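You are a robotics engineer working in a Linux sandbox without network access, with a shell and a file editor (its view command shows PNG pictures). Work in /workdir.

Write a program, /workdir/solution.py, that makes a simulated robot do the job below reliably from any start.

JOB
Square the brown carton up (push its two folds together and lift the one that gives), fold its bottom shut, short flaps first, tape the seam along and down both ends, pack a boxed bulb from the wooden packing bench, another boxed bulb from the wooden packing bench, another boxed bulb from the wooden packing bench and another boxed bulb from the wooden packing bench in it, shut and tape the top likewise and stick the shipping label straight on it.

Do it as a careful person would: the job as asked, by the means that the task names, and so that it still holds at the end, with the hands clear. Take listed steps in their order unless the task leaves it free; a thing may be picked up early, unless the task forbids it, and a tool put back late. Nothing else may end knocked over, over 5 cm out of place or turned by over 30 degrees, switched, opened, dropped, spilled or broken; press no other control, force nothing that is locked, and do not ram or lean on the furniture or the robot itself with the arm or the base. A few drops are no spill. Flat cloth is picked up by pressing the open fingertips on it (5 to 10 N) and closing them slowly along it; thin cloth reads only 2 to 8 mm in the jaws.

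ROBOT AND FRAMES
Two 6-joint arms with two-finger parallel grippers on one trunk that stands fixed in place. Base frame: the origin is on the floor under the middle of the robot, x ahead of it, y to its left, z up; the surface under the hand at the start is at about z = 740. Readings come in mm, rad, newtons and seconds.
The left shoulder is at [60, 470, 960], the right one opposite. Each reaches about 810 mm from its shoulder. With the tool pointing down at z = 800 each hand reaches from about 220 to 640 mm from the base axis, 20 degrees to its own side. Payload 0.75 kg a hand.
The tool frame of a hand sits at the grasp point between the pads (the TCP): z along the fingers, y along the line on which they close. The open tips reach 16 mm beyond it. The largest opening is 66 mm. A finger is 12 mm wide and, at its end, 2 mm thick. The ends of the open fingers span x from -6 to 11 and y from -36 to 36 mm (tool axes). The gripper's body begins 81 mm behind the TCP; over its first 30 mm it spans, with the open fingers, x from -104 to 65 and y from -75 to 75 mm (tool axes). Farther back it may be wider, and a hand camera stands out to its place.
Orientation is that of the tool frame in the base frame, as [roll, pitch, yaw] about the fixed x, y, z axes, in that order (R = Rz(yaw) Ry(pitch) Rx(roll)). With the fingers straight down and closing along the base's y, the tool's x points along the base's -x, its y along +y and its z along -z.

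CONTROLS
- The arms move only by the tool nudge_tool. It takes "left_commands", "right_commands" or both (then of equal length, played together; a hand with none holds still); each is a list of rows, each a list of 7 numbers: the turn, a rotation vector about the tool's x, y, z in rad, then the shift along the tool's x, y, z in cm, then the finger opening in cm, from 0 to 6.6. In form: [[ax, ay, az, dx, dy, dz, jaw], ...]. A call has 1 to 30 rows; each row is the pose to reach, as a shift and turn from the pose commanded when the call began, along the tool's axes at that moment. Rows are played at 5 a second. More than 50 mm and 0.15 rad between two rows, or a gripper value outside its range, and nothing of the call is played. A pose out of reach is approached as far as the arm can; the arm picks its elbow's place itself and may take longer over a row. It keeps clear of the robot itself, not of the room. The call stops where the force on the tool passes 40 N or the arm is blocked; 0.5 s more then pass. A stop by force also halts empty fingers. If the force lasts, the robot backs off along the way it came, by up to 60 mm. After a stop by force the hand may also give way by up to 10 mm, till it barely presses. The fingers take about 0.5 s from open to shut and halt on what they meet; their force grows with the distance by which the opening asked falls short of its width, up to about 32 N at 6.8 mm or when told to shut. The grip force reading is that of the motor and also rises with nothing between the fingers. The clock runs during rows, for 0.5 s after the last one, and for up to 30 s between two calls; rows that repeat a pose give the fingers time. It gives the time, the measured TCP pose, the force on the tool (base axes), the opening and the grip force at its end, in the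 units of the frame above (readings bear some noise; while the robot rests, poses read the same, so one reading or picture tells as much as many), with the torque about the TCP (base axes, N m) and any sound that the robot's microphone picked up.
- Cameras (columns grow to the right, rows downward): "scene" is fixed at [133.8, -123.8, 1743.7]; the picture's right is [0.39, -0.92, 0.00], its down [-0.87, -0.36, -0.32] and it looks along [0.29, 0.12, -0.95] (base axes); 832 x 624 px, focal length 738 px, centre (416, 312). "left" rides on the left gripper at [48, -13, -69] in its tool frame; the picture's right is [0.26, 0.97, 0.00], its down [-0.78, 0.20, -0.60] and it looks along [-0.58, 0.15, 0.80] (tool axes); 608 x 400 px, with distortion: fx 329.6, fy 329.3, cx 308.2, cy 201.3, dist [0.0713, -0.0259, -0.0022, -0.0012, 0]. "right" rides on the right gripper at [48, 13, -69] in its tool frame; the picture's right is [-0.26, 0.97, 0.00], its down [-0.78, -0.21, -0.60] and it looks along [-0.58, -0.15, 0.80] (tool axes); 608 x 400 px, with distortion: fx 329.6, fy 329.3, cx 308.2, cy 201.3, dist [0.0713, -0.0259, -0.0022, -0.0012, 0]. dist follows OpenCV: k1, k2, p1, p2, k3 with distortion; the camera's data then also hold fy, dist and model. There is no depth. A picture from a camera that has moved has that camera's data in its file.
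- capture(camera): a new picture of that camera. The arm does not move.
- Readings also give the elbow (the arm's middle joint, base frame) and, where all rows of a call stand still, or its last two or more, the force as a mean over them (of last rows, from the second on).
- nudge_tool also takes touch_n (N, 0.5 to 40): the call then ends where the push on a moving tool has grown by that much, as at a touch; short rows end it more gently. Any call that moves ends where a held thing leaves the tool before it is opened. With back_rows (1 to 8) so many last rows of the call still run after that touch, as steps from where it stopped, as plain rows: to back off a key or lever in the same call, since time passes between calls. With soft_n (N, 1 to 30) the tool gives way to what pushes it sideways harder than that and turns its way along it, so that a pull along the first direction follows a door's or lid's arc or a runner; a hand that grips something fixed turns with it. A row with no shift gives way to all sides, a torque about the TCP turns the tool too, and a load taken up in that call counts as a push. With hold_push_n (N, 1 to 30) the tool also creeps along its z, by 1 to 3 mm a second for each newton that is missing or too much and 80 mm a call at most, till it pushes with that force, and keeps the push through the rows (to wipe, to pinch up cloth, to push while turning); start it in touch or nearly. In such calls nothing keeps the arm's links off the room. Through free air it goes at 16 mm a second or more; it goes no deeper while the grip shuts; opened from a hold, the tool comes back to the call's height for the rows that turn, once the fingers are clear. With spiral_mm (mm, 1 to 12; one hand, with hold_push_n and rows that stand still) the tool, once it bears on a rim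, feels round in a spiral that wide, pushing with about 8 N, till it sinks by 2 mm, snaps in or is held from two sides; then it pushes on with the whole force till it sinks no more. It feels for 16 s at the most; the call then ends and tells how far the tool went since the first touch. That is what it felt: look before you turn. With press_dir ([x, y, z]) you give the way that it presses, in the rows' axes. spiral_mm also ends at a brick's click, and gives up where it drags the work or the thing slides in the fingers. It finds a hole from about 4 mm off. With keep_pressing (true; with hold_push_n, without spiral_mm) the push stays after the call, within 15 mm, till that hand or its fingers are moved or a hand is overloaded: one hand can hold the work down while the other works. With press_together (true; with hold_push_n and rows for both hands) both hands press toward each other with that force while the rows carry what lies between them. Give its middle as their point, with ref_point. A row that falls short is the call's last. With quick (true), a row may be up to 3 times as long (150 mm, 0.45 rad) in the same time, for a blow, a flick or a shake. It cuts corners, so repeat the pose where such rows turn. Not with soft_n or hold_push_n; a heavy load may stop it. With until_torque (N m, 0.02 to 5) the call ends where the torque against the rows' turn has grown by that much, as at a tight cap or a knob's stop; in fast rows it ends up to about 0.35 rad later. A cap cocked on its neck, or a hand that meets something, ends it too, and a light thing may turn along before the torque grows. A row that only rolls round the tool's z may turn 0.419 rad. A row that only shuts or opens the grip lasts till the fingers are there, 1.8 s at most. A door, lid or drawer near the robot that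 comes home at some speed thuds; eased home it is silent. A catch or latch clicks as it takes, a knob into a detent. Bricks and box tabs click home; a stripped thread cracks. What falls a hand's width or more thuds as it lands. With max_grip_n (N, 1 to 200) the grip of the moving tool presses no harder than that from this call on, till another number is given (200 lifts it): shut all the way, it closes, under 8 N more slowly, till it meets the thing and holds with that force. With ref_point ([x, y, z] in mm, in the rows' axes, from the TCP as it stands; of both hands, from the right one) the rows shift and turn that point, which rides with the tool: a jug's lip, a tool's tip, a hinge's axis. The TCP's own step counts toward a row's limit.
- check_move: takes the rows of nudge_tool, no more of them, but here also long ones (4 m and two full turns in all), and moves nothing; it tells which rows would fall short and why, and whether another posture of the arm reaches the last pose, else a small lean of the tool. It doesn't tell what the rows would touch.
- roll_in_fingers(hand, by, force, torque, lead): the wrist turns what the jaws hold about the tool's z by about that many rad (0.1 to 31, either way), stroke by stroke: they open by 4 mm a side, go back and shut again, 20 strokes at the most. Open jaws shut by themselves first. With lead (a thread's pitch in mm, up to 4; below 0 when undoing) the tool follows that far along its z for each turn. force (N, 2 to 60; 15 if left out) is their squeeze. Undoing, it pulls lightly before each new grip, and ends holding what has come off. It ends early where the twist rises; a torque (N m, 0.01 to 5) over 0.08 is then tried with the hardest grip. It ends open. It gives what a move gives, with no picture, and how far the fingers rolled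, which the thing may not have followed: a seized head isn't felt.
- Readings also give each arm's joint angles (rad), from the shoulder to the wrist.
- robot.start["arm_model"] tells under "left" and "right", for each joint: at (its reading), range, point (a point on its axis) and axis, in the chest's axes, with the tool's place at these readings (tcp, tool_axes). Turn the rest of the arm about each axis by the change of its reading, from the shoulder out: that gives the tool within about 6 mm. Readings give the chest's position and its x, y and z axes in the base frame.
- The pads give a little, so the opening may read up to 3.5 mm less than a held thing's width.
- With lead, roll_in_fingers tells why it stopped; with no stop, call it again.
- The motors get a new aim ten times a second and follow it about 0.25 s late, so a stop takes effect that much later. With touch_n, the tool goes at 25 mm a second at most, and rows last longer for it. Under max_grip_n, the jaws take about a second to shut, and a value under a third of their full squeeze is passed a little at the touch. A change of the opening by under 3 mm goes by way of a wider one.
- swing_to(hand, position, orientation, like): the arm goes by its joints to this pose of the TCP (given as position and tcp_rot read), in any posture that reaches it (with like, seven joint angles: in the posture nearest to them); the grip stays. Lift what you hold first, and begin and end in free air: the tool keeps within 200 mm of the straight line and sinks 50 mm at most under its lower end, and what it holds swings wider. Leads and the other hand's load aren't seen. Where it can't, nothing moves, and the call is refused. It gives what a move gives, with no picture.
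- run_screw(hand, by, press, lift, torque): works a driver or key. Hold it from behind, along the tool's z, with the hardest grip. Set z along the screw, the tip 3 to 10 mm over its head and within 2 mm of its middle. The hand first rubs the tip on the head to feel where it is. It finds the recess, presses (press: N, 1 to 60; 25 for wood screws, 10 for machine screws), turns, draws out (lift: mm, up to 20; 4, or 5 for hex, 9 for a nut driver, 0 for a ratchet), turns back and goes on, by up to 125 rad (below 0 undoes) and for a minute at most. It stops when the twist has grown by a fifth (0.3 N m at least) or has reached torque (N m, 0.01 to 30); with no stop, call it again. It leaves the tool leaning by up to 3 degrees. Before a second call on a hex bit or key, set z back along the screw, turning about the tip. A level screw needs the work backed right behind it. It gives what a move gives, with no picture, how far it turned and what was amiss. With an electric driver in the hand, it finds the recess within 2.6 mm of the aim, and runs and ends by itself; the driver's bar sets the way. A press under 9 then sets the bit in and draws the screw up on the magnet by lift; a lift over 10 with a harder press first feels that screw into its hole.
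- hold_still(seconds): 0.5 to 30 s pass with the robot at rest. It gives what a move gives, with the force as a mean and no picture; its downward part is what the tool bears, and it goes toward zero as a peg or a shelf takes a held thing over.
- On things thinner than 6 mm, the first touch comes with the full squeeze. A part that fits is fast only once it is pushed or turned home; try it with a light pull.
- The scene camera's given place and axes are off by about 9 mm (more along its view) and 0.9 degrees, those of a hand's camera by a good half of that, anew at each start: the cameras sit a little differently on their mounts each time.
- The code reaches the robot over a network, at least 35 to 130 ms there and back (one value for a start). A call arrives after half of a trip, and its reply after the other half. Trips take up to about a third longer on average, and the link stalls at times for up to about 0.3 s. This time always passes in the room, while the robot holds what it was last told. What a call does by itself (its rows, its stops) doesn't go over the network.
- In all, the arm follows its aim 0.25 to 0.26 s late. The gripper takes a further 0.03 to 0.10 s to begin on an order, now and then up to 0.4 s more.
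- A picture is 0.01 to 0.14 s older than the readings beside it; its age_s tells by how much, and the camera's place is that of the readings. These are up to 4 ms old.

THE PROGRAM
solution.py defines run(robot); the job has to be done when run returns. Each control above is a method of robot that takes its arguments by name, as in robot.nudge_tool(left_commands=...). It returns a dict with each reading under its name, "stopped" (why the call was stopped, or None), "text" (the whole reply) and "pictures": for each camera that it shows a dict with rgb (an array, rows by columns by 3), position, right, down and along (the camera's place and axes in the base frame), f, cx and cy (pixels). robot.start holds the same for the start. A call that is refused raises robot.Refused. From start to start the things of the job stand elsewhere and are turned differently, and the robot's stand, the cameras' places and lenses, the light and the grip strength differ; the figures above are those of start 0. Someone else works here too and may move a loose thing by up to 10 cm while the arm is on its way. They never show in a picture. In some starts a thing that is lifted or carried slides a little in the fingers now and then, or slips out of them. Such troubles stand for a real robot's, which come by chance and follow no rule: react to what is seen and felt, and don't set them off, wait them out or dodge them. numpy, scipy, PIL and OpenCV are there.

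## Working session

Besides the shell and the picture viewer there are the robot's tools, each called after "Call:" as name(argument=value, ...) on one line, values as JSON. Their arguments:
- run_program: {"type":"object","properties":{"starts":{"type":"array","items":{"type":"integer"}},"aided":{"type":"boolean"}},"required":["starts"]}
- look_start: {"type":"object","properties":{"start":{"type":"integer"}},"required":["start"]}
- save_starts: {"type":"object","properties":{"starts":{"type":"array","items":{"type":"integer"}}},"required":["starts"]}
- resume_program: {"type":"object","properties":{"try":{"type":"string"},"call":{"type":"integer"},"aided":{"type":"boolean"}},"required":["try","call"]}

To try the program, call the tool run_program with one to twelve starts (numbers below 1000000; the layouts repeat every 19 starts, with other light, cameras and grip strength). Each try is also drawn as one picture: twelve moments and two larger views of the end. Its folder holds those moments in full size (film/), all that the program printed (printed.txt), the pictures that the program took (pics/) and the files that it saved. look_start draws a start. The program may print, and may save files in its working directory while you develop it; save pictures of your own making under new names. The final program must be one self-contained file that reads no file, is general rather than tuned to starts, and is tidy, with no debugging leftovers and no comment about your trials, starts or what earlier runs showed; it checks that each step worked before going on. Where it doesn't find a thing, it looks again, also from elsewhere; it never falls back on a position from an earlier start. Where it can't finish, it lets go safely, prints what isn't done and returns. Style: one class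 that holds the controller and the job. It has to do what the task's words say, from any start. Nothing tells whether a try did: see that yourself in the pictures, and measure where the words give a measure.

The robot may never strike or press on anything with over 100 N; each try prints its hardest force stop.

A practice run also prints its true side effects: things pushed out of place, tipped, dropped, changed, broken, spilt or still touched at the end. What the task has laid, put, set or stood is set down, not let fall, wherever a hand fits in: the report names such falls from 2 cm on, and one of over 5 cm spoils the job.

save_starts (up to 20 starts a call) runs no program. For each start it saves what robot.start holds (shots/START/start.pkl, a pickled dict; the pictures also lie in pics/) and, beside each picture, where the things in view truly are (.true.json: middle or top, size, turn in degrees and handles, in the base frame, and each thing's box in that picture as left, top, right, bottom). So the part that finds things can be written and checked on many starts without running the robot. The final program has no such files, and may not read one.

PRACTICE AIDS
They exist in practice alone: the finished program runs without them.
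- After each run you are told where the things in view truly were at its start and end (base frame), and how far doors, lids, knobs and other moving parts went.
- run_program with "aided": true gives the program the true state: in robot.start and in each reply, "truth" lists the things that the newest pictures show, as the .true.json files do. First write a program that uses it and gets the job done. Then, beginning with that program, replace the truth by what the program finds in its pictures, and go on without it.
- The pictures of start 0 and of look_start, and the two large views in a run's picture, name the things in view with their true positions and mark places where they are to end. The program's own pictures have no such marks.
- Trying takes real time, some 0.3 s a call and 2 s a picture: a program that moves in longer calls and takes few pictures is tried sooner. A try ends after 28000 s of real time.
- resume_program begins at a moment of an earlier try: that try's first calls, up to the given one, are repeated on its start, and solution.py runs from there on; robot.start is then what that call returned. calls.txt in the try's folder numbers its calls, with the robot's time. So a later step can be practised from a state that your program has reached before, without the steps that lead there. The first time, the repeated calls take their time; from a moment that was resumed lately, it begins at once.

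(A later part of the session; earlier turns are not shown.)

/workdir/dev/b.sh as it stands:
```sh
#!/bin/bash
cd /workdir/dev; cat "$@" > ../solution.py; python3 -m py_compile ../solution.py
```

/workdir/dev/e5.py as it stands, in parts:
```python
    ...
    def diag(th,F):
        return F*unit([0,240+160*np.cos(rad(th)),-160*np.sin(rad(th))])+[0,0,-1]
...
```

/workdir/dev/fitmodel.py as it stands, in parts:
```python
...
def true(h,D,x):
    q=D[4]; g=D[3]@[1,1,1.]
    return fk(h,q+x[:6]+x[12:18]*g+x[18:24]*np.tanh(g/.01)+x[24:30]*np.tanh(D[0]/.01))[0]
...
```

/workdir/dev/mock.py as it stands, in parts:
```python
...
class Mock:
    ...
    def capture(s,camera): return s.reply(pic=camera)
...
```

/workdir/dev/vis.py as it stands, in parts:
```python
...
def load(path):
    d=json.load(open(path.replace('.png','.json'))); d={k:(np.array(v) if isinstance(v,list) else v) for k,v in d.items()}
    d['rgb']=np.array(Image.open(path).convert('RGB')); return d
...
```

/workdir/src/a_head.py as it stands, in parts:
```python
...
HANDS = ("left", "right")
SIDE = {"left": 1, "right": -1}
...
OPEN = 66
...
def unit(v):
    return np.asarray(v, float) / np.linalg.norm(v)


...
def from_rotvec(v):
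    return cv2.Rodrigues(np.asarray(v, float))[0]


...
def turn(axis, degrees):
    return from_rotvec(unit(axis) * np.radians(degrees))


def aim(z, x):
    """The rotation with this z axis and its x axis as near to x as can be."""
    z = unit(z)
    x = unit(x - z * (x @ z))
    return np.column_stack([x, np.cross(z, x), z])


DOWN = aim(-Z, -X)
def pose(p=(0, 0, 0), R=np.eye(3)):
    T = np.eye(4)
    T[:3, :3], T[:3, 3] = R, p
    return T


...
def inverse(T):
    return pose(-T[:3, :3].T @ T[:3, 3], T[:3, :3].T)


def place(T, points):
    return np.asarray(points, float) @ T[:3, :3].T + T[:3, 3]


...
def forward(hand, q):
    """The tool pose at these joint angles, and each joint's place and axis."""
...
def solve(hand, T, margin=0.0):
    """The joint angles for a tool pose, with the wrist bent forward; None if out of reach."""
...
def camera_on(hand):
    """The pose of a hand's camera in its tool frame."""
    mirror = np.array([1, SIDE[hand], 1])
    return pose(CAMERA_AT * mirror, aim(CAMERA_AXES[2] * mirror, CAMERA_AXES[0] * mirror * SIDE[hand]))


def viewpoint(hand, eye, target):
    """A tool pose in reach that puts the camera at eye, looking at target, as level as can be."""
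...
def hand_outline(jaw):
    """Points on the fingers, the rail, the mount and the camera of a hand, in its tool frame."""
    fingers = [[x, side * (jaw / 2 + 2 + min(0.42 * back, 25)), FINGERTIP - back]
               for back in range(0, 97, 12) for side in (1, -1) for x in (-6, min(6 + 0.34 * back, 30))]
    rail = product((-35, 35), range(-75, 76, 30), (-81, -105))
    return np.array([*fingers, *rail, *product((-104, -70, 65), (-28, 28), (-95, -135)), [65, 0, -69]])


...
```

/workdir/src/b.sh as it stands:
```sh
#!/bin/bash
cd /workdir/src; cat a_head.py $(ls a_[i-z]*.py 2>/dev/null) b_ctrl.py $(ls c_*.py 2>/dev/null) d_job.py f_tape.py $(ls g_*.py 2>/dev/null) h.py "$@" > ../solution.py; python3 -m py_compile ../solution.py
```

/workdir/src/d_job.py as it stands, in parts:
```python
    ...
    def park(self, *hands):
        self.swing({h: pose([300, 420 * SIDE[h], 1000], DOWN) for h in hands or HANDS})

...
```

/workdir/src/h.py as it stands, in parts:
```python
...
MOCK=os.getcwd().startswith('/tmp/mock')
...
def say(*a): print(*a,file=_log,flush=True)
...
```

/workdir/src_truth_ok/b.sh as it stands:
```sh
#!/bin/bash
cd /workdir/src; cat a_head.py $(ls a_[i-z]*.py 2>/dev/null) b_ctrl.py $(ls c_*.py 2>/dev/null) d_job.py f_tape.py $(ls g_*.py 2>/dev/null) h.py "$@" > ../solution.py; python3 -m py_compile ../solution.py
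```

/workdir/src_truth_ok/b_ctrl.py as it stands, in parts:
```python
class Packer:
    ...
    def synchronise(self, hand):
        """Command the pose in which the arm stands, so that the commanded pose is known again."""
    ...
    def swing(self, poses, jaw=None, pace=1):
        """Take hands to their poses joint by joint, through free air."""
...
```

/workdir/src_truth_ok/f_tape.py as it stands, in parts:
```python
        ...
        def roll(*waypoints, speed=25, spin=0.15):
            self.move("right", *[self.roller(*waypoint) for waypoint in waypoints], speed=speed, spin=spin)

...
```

View /tmp/m.png

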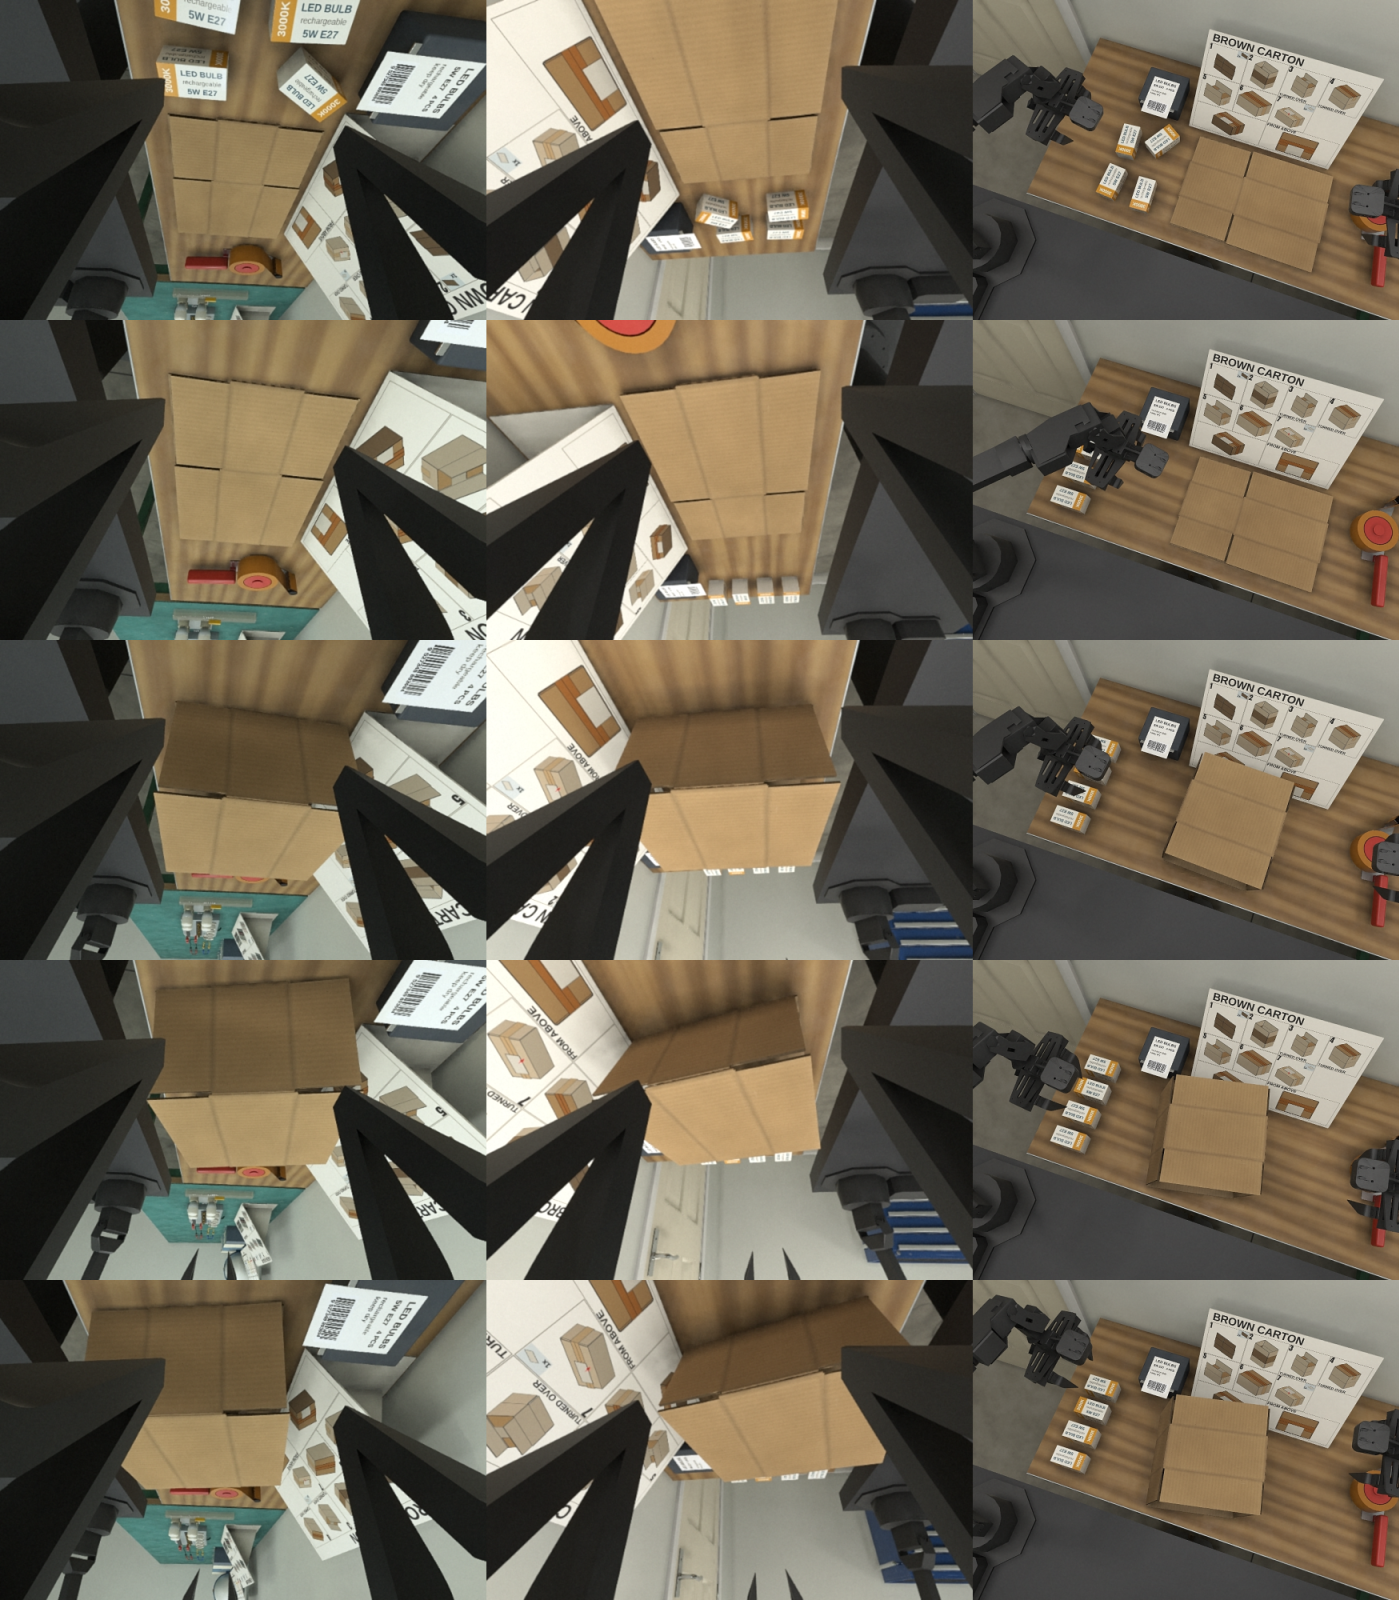

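```bash
cd /workdir; python3 - <<'E'
import json,glob
T=json.load(open('shots/11/pics/000_scene.true.json'))['things']
for t in T: print({k:v for k,v in t.items() if k not in('box',)})
E
sed -n 1,30p dev/e11.py | cut -c1-220; python3 -c "import cv2,scipy,numpy;print(cv2.__version__,scipy.__version__,numpy.__version__)"
```

```text
{'name': 'brown carton', 'centre': [364.0, -122.0, 742.0], 'size': [240.0, 111.0, 4.0], 'yaw': -74.0, 'tilt': 0, 'foot_top_z': [740.0, 743.0]}
{'name': 'boxed bulb', 'centre': [540.0, 179.0, 764.0], 'size': [88.0, 48.0, 48.0], 'yaw': -13.0, 'tilt': 0, 'foot_top_z': [740.0, 788.0]}
{'name': 'brown carton inside', 'top': [316.0, -136.0, 823.0], 'size': [228.0, 148.0], 'yaw': -74.0}
{'name': 'boxed bulb', 'centre': [335.0, 136.0, 764.0], 'size': [88.0, 48.0, 48.0], 'yaw': 0.0, 'tilt': 0, 'foot_top_z': [740.0, 788.0]}
{'name': 'boxed bulb', 'centre': [330.0, 241.0, 764.0], 'size': [88.0, 48.0, 48.0], 'yaw': 13.0, 'tilt': 0, 'foot_top_z': [740.0, 788.0]}
{'name': 'boxed bulb', 'centre': [494.0, 77.0, 764.0], 'size': [88.0, 48.0, 48.0], 'yaw': 58.0, 'tilt': 0, 'foot_top_z': [740.0, 788.0]}
{'name': 'shipping label', 'centre': [645.0, 216.0, 815.0], 'size': [76.0, 114.0, 0.0], 'yaw': -98.0, 'tilt': 0, 'foot_top_z': [814.0, 816.0]}
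{'name': 'brown carton left bottom flap', 'centre': [264.0, -110.0, 748.0], 'handles': [[240.0, -144.0, 749.0]], 'moves': 'turns', 'axis': [0.28, -0.96, 0.03], 'pivot': [303.0, -98.0, 748.0], 'now': 0.0, 'shut_open': [90.0, 0.0]}
{'name': 'brown carton left wall', 'centre': [353.0, -84.0, 748.0], 'moves': 'turns', 'axis': [-0.96, -0.28, 0.0], 'pivot': [375.0, -161.0, 749.0], 'now': 2.0, 'shut_open': [90.0, 0.0]}
{'name': 'brown carton front bottom flap', 'centre': [272.0, -150.0, 742.0], 'handles': [[230.0, -121.0, 742.0]], 'moves': 'turns', 'axis': [-0.28, 0.96, 0.0], 'pivot': [311.0, -138.0, 742.0], 'now': 0.0, 'shut_open': [90.0, 0.0]}
{'name': 'label feeder', 'centre': [671.0, 212.0, 777.0], 'size': [120.0, 118.0, 75.0], 'yaw': -98.0, 'tilt': 0, 'foot_top_z': [740.0, 815.0]}
{'name': 'brown carton left top flap', 'centre': [441.0, -58.0, 748.0], 'handles': [[472.0, -48.0, 748.0]], 'moves': 'turns', 'axis': [-0.28, 0.96, -0.03], 'pivot': [402.0, -69.0, 748.0], 'now': 0.0, 'shut_open': [90.0, 0.0]}
{'name': 'brown carton front top flap', 'centre': [456.0, -95.0, 742.0], 'handles': [[487.0, -86.0, 742.0]], 'moves': 'turns', 'axis': [0.28, -0.96, 0.0], 'pivot': [417.0, -106.0, 742.0], 'now': 0.0, 'shut_open': [90.0, 0.0]}
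{'name': 'brown carton back bottom flap', 'centre': [317.0, -303.0, 751.0], 'handles': [[297.0, -349.0, 751.0]], 'moves': 'turns', 'axis': [0.28, -0.96, 0.0], 'pivot': [356.0, -291.0, 751.0], 'now': 0.0, 'shut_open': [90.0, 0.0]}
{'name': 'brown carton back wall', 'centre': [409.0, -276.0, 751.0], 'moves': 'turns', 'axis': [-0.96, -0.28, 0.0], 'pivot': [443.0, -391.0, 749.0], 'now': 178.0, 'shut_open': [90.0, 0.0]}
{'name': 'brown carton back top flap', 'centre': [502.0, -248.0, 751.0], 'handles': [[533.0, -239.0, 751.0]], 'moves': 'turns', 'axis': [-0.28, 0.96, 0.0], 'pivot': [463.0, -260.0, 751.0], 'now': 0.0, 'shut_open': [90.0, 0.0]}
def go(robot):
    s=Base(robot); out=[]
    Base.log=lambda s,t:None
    rng=np.random.default_rng(1)
    def sync(h,T):
        s.last=robot.swing_to(hand=h,position=[float(v) for v in T[:3,3]],orientation=[float(v) for v in Rot.from_matrix(T[:3,:3]).as_euler('xyz')]); s.cmd[h]=T
    park={h:pose([300,410*SG[h],1000],DOWN) for h in HANDS}
    for h in HANDS: sync(h,park[h])
    r=robot.capture(camera='scene'); out.append(('scene',None,r))
    c=np.array([390,20,745.])
    for h in HANDS:
        n=0
        while n<14:
            eye=np.array([rng.uniform(250,480),c[1]+SG[h]*rng.uniform(-50,380),rng.uniform(1000,1150)]); tgt=c+[rng.uniform(-30,60),rng.uniform(0,120),0]
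            z=unit(tgt-eye); T=pose(eye,aim(z,np.cross(Z,z))@turn(Z,rng.uniform(-180,180)))@inv(camT(h))
            if best(h,[T],.3) is None or T[2,3]<960 or T[0,3]>500 or T[2,2]>-.35: continue
            q0=s.q(h); q1=[q for q in ik(h,T) if q[4]>0][0]
            if min(fk(h,q0+(q1-q0)*t)[0][2,3] for t in np.linspace(0,1,10))<930 or max(fk(h,q0+(q1-q0)*t)[0][0,3] for t in np.linspace(0,1,10))>520: continue
            s.swing(h,T,speed=220,spin=.62); n+=1
            r=robot.capture(camera=h); r['pictures'][h].pop('rgb'); out.append((h,(q0,T),r))
        s.swing(h,park[h])
    for _,_,r in out[:1]: r['pictures']['scene'].pop('rgb')
    pickle.dump(out,open('id.pkl','wb'))
4.12.0 1.16.1 2.3.5
```

```bash
cd /workdir; cat > /tmp/des.py <<'E'
exec(open('/workdir/src/a_head.py').read())
import glob
np.set_printoptions(precision=2,suppress=True,linewidth=200)
M={}; ims=[]
for h in HANDS:
  for st in (0,10,3):
    m=np.max([cv2.imread(f).max(2) for f in glob.glob(f'/workdir/runs/050_start{st}/pics/*_{h}.png')],0); M[h]=m<90; ims.append(np.clip(m*2.,0,255))
cv2.imwrite('/tmp/m.png',cv2.resize(np.vstack([np.hstack(ims[:3]),np.hstack(ims[3:])]),None,fx=.6,fy=.6))
def rect(c,hx,hy,z,n):
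    C=np.array([[-hx,-hy],[hx,-hy],[hx,hy],[-hx,hy]])+c; P=[];T=[]
    for a,b in zip(C,np.roll(C,-1,0)):
        for t in (np.arange(n)+.5)/n: P.append([*(a+(b-a)*t),z]); T.append([*unit(b-a),0])
    return np.array(P),np.array(T)
parts=[rect([410,-220],136,200,749,8)]+[rect(c,44,24,788,2) for c in ([335,170],[335,70],[460,170],[450,50])]+[rect([610,150],57,38,815,2)]
P=np.vstack([p[0] for p in parts]); Tn=np.vstack([p[1] for p in parts]); own=np.concatenate([[i]*len(p[0]) for i,p in enumerate(parts)])
def proj(C,P): p=place(inverse(C),P); return p[:,:2]/np.maximum(p[:,2:],1)*330+[308,201]
SD=np.r_[.02,.007,.007,.06,.007,.02,[.007]*3,3,3,6,[4]*12]
def info(h,q):
    def uv(x):
        C=forward(h,q+x[:6])[0]@camera_on(h)@pose(x[9:12],from_rotvec(x[6:9])); d=x[12:].reshape(6,2)[own]; return proj(C,P+np.c_[d,0*d[:,0]]),C
    u,C=uv(np.zeros(24)); d=proj(C,P+Tn)-u; n=d[:,::-1]*[1,-1]/np.linalg.norm(d,axis=1)[:,None]
    ok=(u[:,0]>10)&(u[:,0]<598)&(u[:,1]>10)&(u[:,1]<390); ui=np.clip(u,0,[607,399]).astype(int); ok&=~M[h][ui[:,1],ui[:,0]]
    J=np.array([((uv(np.eye(24)[i]*SD*1e-2)[0]-u)*n).sum(1)*100 for i in range(24)]).T[ok]
    S=np.eye(ok.sum())*1.5**2+J[:,6:12]@np.diag([.3**2]*3+[.2**2]*3)@J[:,6:12].T
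    return J.T@np.linalg.solve(S,J),ok.sum(),ok[own==0].sum()
rng=np.random.default_rng(0)
for h in HANDS:
    s=SIDE[h]; W=[]
    while len(W)<40:
        T=pose([rng.uniform(300,500),rng.uniform(-50,200) if s>0 else rng.uniform(-450,-50),rng.uniform(760,960)],aim([rng.normal(0,.4),-s*rng.uniform(0,1.5),-1],rng.normal(size=3))); q=solve(h,T)
        if q is not None: W.append(np.array([(forward(h,q+np.eye(6)[i]*SD[:6]*.01)[0]-T)[:3,3]*100 for i in range(6)]).T)
    W=np.vstack(W); cand=[]
    while len(cand)<500:
        eye=np.array([rng.choice([250,300,350,400,450]),(s*rng.choice([-50,50,150,250,350,450])-(0 if s>0 else 100)),rng.choice([1000,1050,1100,1150])],float); tgt=np.array([400,rng.choice([-150,-50,50]) if s>0 else rng.choice([-250,-150,-50]),740.]); roll=rng.choice(range(-180,180,30))
        T=pose(eye,aim(tgt-eye,np.cross(Z,tgt-eye))@turn(Z,roll))@inverse(camera_on(h)); q=solve(h,T,.25)
        if q is None: continue
        H=place(T,hand_outline(66))
        if H[:,2].min()<915 or H[:,0].max()>520 or H[:,0].min()<190 or T[2,2]>-.3: continue
        I,n,nb=info(h,q)
        if n>=30 and nb>=14: cand.append((I,eye,tgt,roll,q,n))
    crit=lambda I:np.sqrt(np.trace(W@np.linalg.inv(I)[:6,:6]@W.T)/40)
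    pick=list(range(7))
    for it in range(3):
        for j in range(7):
            I0=np.eye(24)+sum(cand[k][0] for i,k in enumerate(pick) if i!=j); pick[j]=min((k for k in range(len(cand)) if k not in pick[:j]+pick[j+1:]),key=lambda k:crit(I0+cand[k][0]))
    print(h,crit(np.eye(24)),crit(np.eye(24)+sum(cand[k][0] for k in pick)))
    for k in sorted(pick,key=lambda k:cand[k][4][5]): print('  ',cand[k][1],cand[k][2][1],cand[k][3],cand[k][4],cand[k][5])
E
python3 /tmp/des.py
```

```text
left 14.435377254287902 1.3803748320778544
   [ 450.   50. 1050.] -50.0 60 [ 0.95  0.5   1.25 -0.32  0.92 -2.16] 41
   [ 350.  450. 1000.] -150.0 -90 [-0.14  0.39  1.84  0.82  1.88 -0.92] 67
   [ 350.  350. 1000.] -150.0 -90 [ 0.1   0.37  1.85  0.97  1.7  -0.75] 60
   [ 250.  150. 1050.] 50.0 30 [ 1.11  0.32  1.45 -0.24  1.57 -0.16] 51
   [ 250.   50. 1000.] -150.0 0 [ 1.13  0.51  1.25 -0.03  1.26 -0.05] 32
   [ 350.  150. 1050.] -150.0 120 [ 0.95  0.04  2.24 -2.78  0.36  0.16] 39
   [ 450.  450. 1000.] -150.0 60 [-0.12 -0.03  2.23  1.24  0.85  2.7 ] 69
right 13.212252221775158 1.2793483340111707
   [ 300.  -50. 1050.] -150.0 90 [ 1.21  0.17  1.83 -0.84  0.82 -2.62] 31
   [ 350.  -50. 1150.] -50.0 -150 [ 1.21  0.57  0.89 -0.76  1.71 -1.74] 47
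   [ 300. -550. 1000.] -50.0 90 [-0.46  0.32  1.94  0.61  1.93 -1.04] 64
   [ 300. -250. 1000.] -50.0 0 [ 0.78  0.1   1.88  0.02  1.1  -0.59] 52
   [ 300. -250. 1100.] -50.0 -180 [ 0.49 -0.37  2.5   1.75  0.58  0.85] 57
   [ 400. -550. 1000.] -150.0 -90 [-0.57 -0.    2.39  1.36  1.15  1.77] 69
   [ 450. -550. 1000.] -150.0 -90 [-0.51  0.15  2.18  1.29  1.21  1.82] 69[ WARN:0@1.506] global loadsave.cpp:1063 imwrite_ Unsupported depth image for selected encoder is fallbacked to CV_8U.
<string>:61: RuntimeWarning: invalid value encountered in divide
```

View /tmp/m.png

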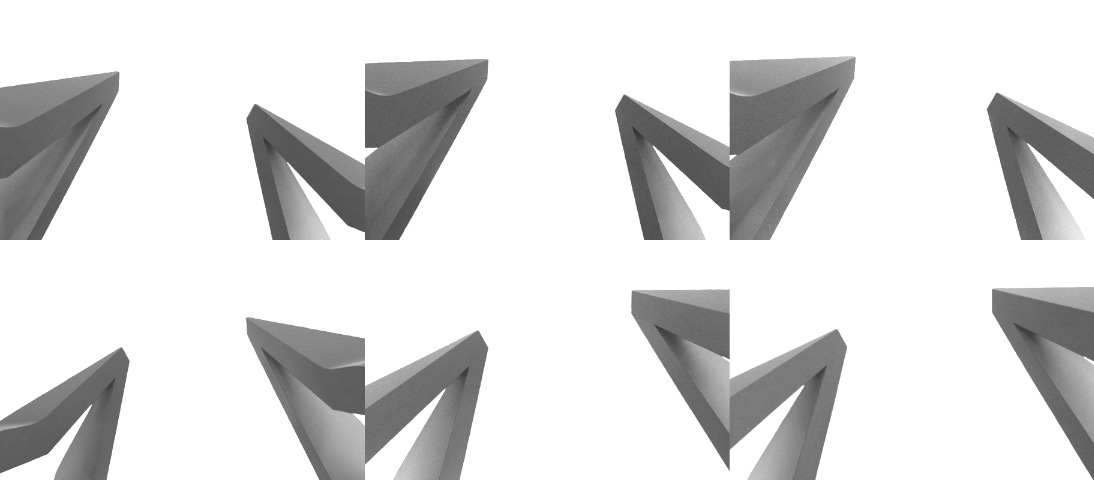

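```bash
cd /workdir; sed -i 's/        if q is None: continue/        if q is None or abs(q[3])>1.7 or abs(q[5])>2.5: continue/; s/^cv2.imwrite.*//; s/    pick=list(range(7))/    pick=list(range(7))/' /tmp/des.py; python3 /tmp/des.py 2>/dev/null; cat > /tmp/r2.py <<'E'
exec(open('/workdir/src/a_head.py').read())
for h,e,t in (('left',[300,300,1100],[420,180,740]),('left',[330,200,1120],[440,150,740])):
    print(solve(h,viewpoint(h,np.array(e,float),np.array(t,float))).round(2))
for h in HANDS: print(solve(h,pose([300,420*SIDE[h],1000],DOWN)).round(2))
E
python3 /tmp/r2.py
```

```text
left 14.435377254287902 1.3889750294552847
   [ 350.   50. 1050.] 50.0 -180 [ 1.2   0.39  1.55 -0.88  1.05 -1.8 ] 41
   [ 300.  350. 1000.] -150.0 30 [ 0.56 -0.39  2.42  0.28  0.53 -1.62] 66
   [ 350.  450. 1000.] -150.0 -90 [-0.14  0.39  1.84  0.82  1.88 -0.92] 67
   [ 350.   50. 1000.] -150.0 0 [ 1.    0.78  0.78  0.    1.55 -0.59] 31
   [ 250.  150. 1050.] -150.0 -120 [ 0.67  0.07  2.22  1.67  0.94 -0.08] 45
   [ 250.   50. 1100.] -50.0 0 [1.07 0.65 0.73 0.08 1.92 0.25] 53
   [ 450.  450. 1050.] -150.0 90 [-0.2  -0.06  2.27  1.49  1.03  2.05] 67
right 13.468440733196948 1.2248053381622794
   [ 350.  -50. 1150.] -50.0 -150 [ 1.21  0.57  0.89 -0.76  1.71 -1.74] 47
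   [ 300. -550. 1000.] -50.0 90 [-0.46  0.32  1.94  0.61  1.93 -1.04] 64
   [ 300. -550. 1000.] -150.0 90 [-0.46  0.3   1.95  0.59  1.87 -0.97] 66
   [ 300. -250. 1000.] -50.0 0 [ 0.78  0.1   1.88  0.02  1.1  -0.59] 52
   [ 300. -250. 1050.] -50.0 150 [ 0.33 -0.07  2.43  1.63  1.    0.28] 53
   [ 250.  -50. 1050.] -150.0 -30 [1.03 0.58 1.03 0.06 1.84 0.93] 31
   [ 450. -550. 1000.] -150.0 -90 [-0.51  0.15  2.18  1.29  1.21  1.82] 69
[ 0.65  0.04  1.67 -0.03  1.64 -0.39]
[0.72 0.38 1.15 0.1  1.93 0.05]
[ 0.21 -0.35  2.13 -0.    1.36  0.21]
[ 0.21 -0.35  2.13  0.    1.36  0.21]
```

```bash
cd /workdir; python3 - <<'E'
import json
for k in range(19):
    d=json.load(open(f'shots/{k}/pics/000_scene.json')); print(k,[round(v) for v in d['position']],round(d['f']),end=' | ')
E
ls shots | tr '\n' ' '
```

```text
0 [134, -124, 1744] 738 | 1 [48, -159, 1718] 700 | 2 [169, -278, 1744] 714 | 3 [78, -82, 1712] 690 | 4 [4, -111, 2047] 857 | 5 [95, -95, 1751] 711 | 6 [76, -787, 1411] 665 | 7 [146, -207, 1741] 714 | 8 [164, -59, 1719] 608 | 9 [137, 86, 1695] 671 | 10 [153, -8, 1748] 712 | 11 [-42, -35, 2079] 857 | 12 [184, -2, 1735] 655 | 13 [149, -8, 1782] 702 | 14 [-1, -301, 2028] 857 | 15 [-114, -150, 2005] 857 | 16 [27, -1046, 1697] 857 | 17 [195, -409, 1716] 669 | 18 [128, -127, 1737] 740 | 0 1 10 11 12 13 14 15 16 17 18 2 3 4 5 6 7 8 9 
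```

```bash
cd /workdir/src; cat > t4.py <<'E'
SURVEY=[[0.65, 0.04, 1.67, -0.03, 1.64, -0.39], [0.56, -0.39, 2.42, 0.28, 0.53, -1.62], [1.2, 0.39, 1.55, -0.88, 1.05, -1.8], [1.0, 0.78, 0.78, 0.0, 1.55, -0.59],
 [1.07, 0.65, 0.73, 0.08, 1.92, 0.25], [0.67, 0.07, 2.22, 1.67, 0.94, -0.08], [-0.14, 0.39, 1.84, 0.82, 1.88, -0.92], [-0.2, -0.06, 2.27, 1.49, 1.03, 2.05]]
def go(s):
    s.QUIET=True; rec=[('start',s.reply)]
    def cap(c):
        r=s.robot.capture(camera=c); rec.append((c,r,s.reply))
    for h in HANDS: s.synchronise(h)
    s.park(); cap('scene')
    for h in HANDS:
        for q in SURVEY:
            q0=s.angles[h]; P=np.vstack([place(forward(h,q0+(q-q0)*t)[0],hand_outline(66)) for t in np.linspace(0,1,20)])
            if MOCK: say(h,P.min(0),P.max(0))
            s.swing({h:forward(h,np.array(q))[0]},OPEN); cap(h)
        if h=='right': cap('scene')
        s.park(h)
    s.swing({'right':viewpoint('right',np.array([320,-500,1100.]),np.array([440,-530,740.]))}); cap('right')
    s.swing({'right':viewpoint('right',np.array([400,-330,1050.]),np.array([450,-530,740.]))}); cap('right'); cap('scene')
    pickle.dump(rec,open('rec.pkl','wb'))
E
./b.sh t4.py; python3 ../dev/mock.py 10
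```

```text
left [235.   154.16 984.  ] [ 438.13  495.   1167.08]
left [194.79 154.16 930.8 ] [ 421.15  395.73 1167.08]
left [194.33 -30.37 930.64] [ 388.44  395.73 1112.16]
left [ 194.33 -102.85  912.7 ] [ 437.02  132.62 1111.89]
left [ 215.9  -102.85  918.27] [ 436.63   98.88 1168.15]
left [205.77 -77.91 941.07] [ 404.03  236.98 1168.15]
left [218.66  65.3  921.12] [ 518.61  520.68 1103.84]
left [280.2  318.27 920.88] [ 519.32  520.68 1126.33]
right [ 235. -495.  984.] [ 438.13 -154.16 1167.08]
right [ 194.79 -395.73  930.8 ] [ 421.15 -154.16 1167.08]
right [ 194.33 -395.73  930.64] [ 388.44   30.37 1112.16]
right [ 194.33 -132.62  912.7 ] [ 437.02  102.85 1111.89]
right [215.9  -98.88 918.27] [ 436.63  102.85 1168.15]
right [ 205.77 -236.98  941.07] [ 404.03   77.91 1168.15]
right [ 218.66 -520.68  921.12] [ 518.61  -65.3  1103.84]
right [ 280.2  -520.68  920.88] [ 519.32 -318.27 1126.33]
mock done 46 calls 91 s
```

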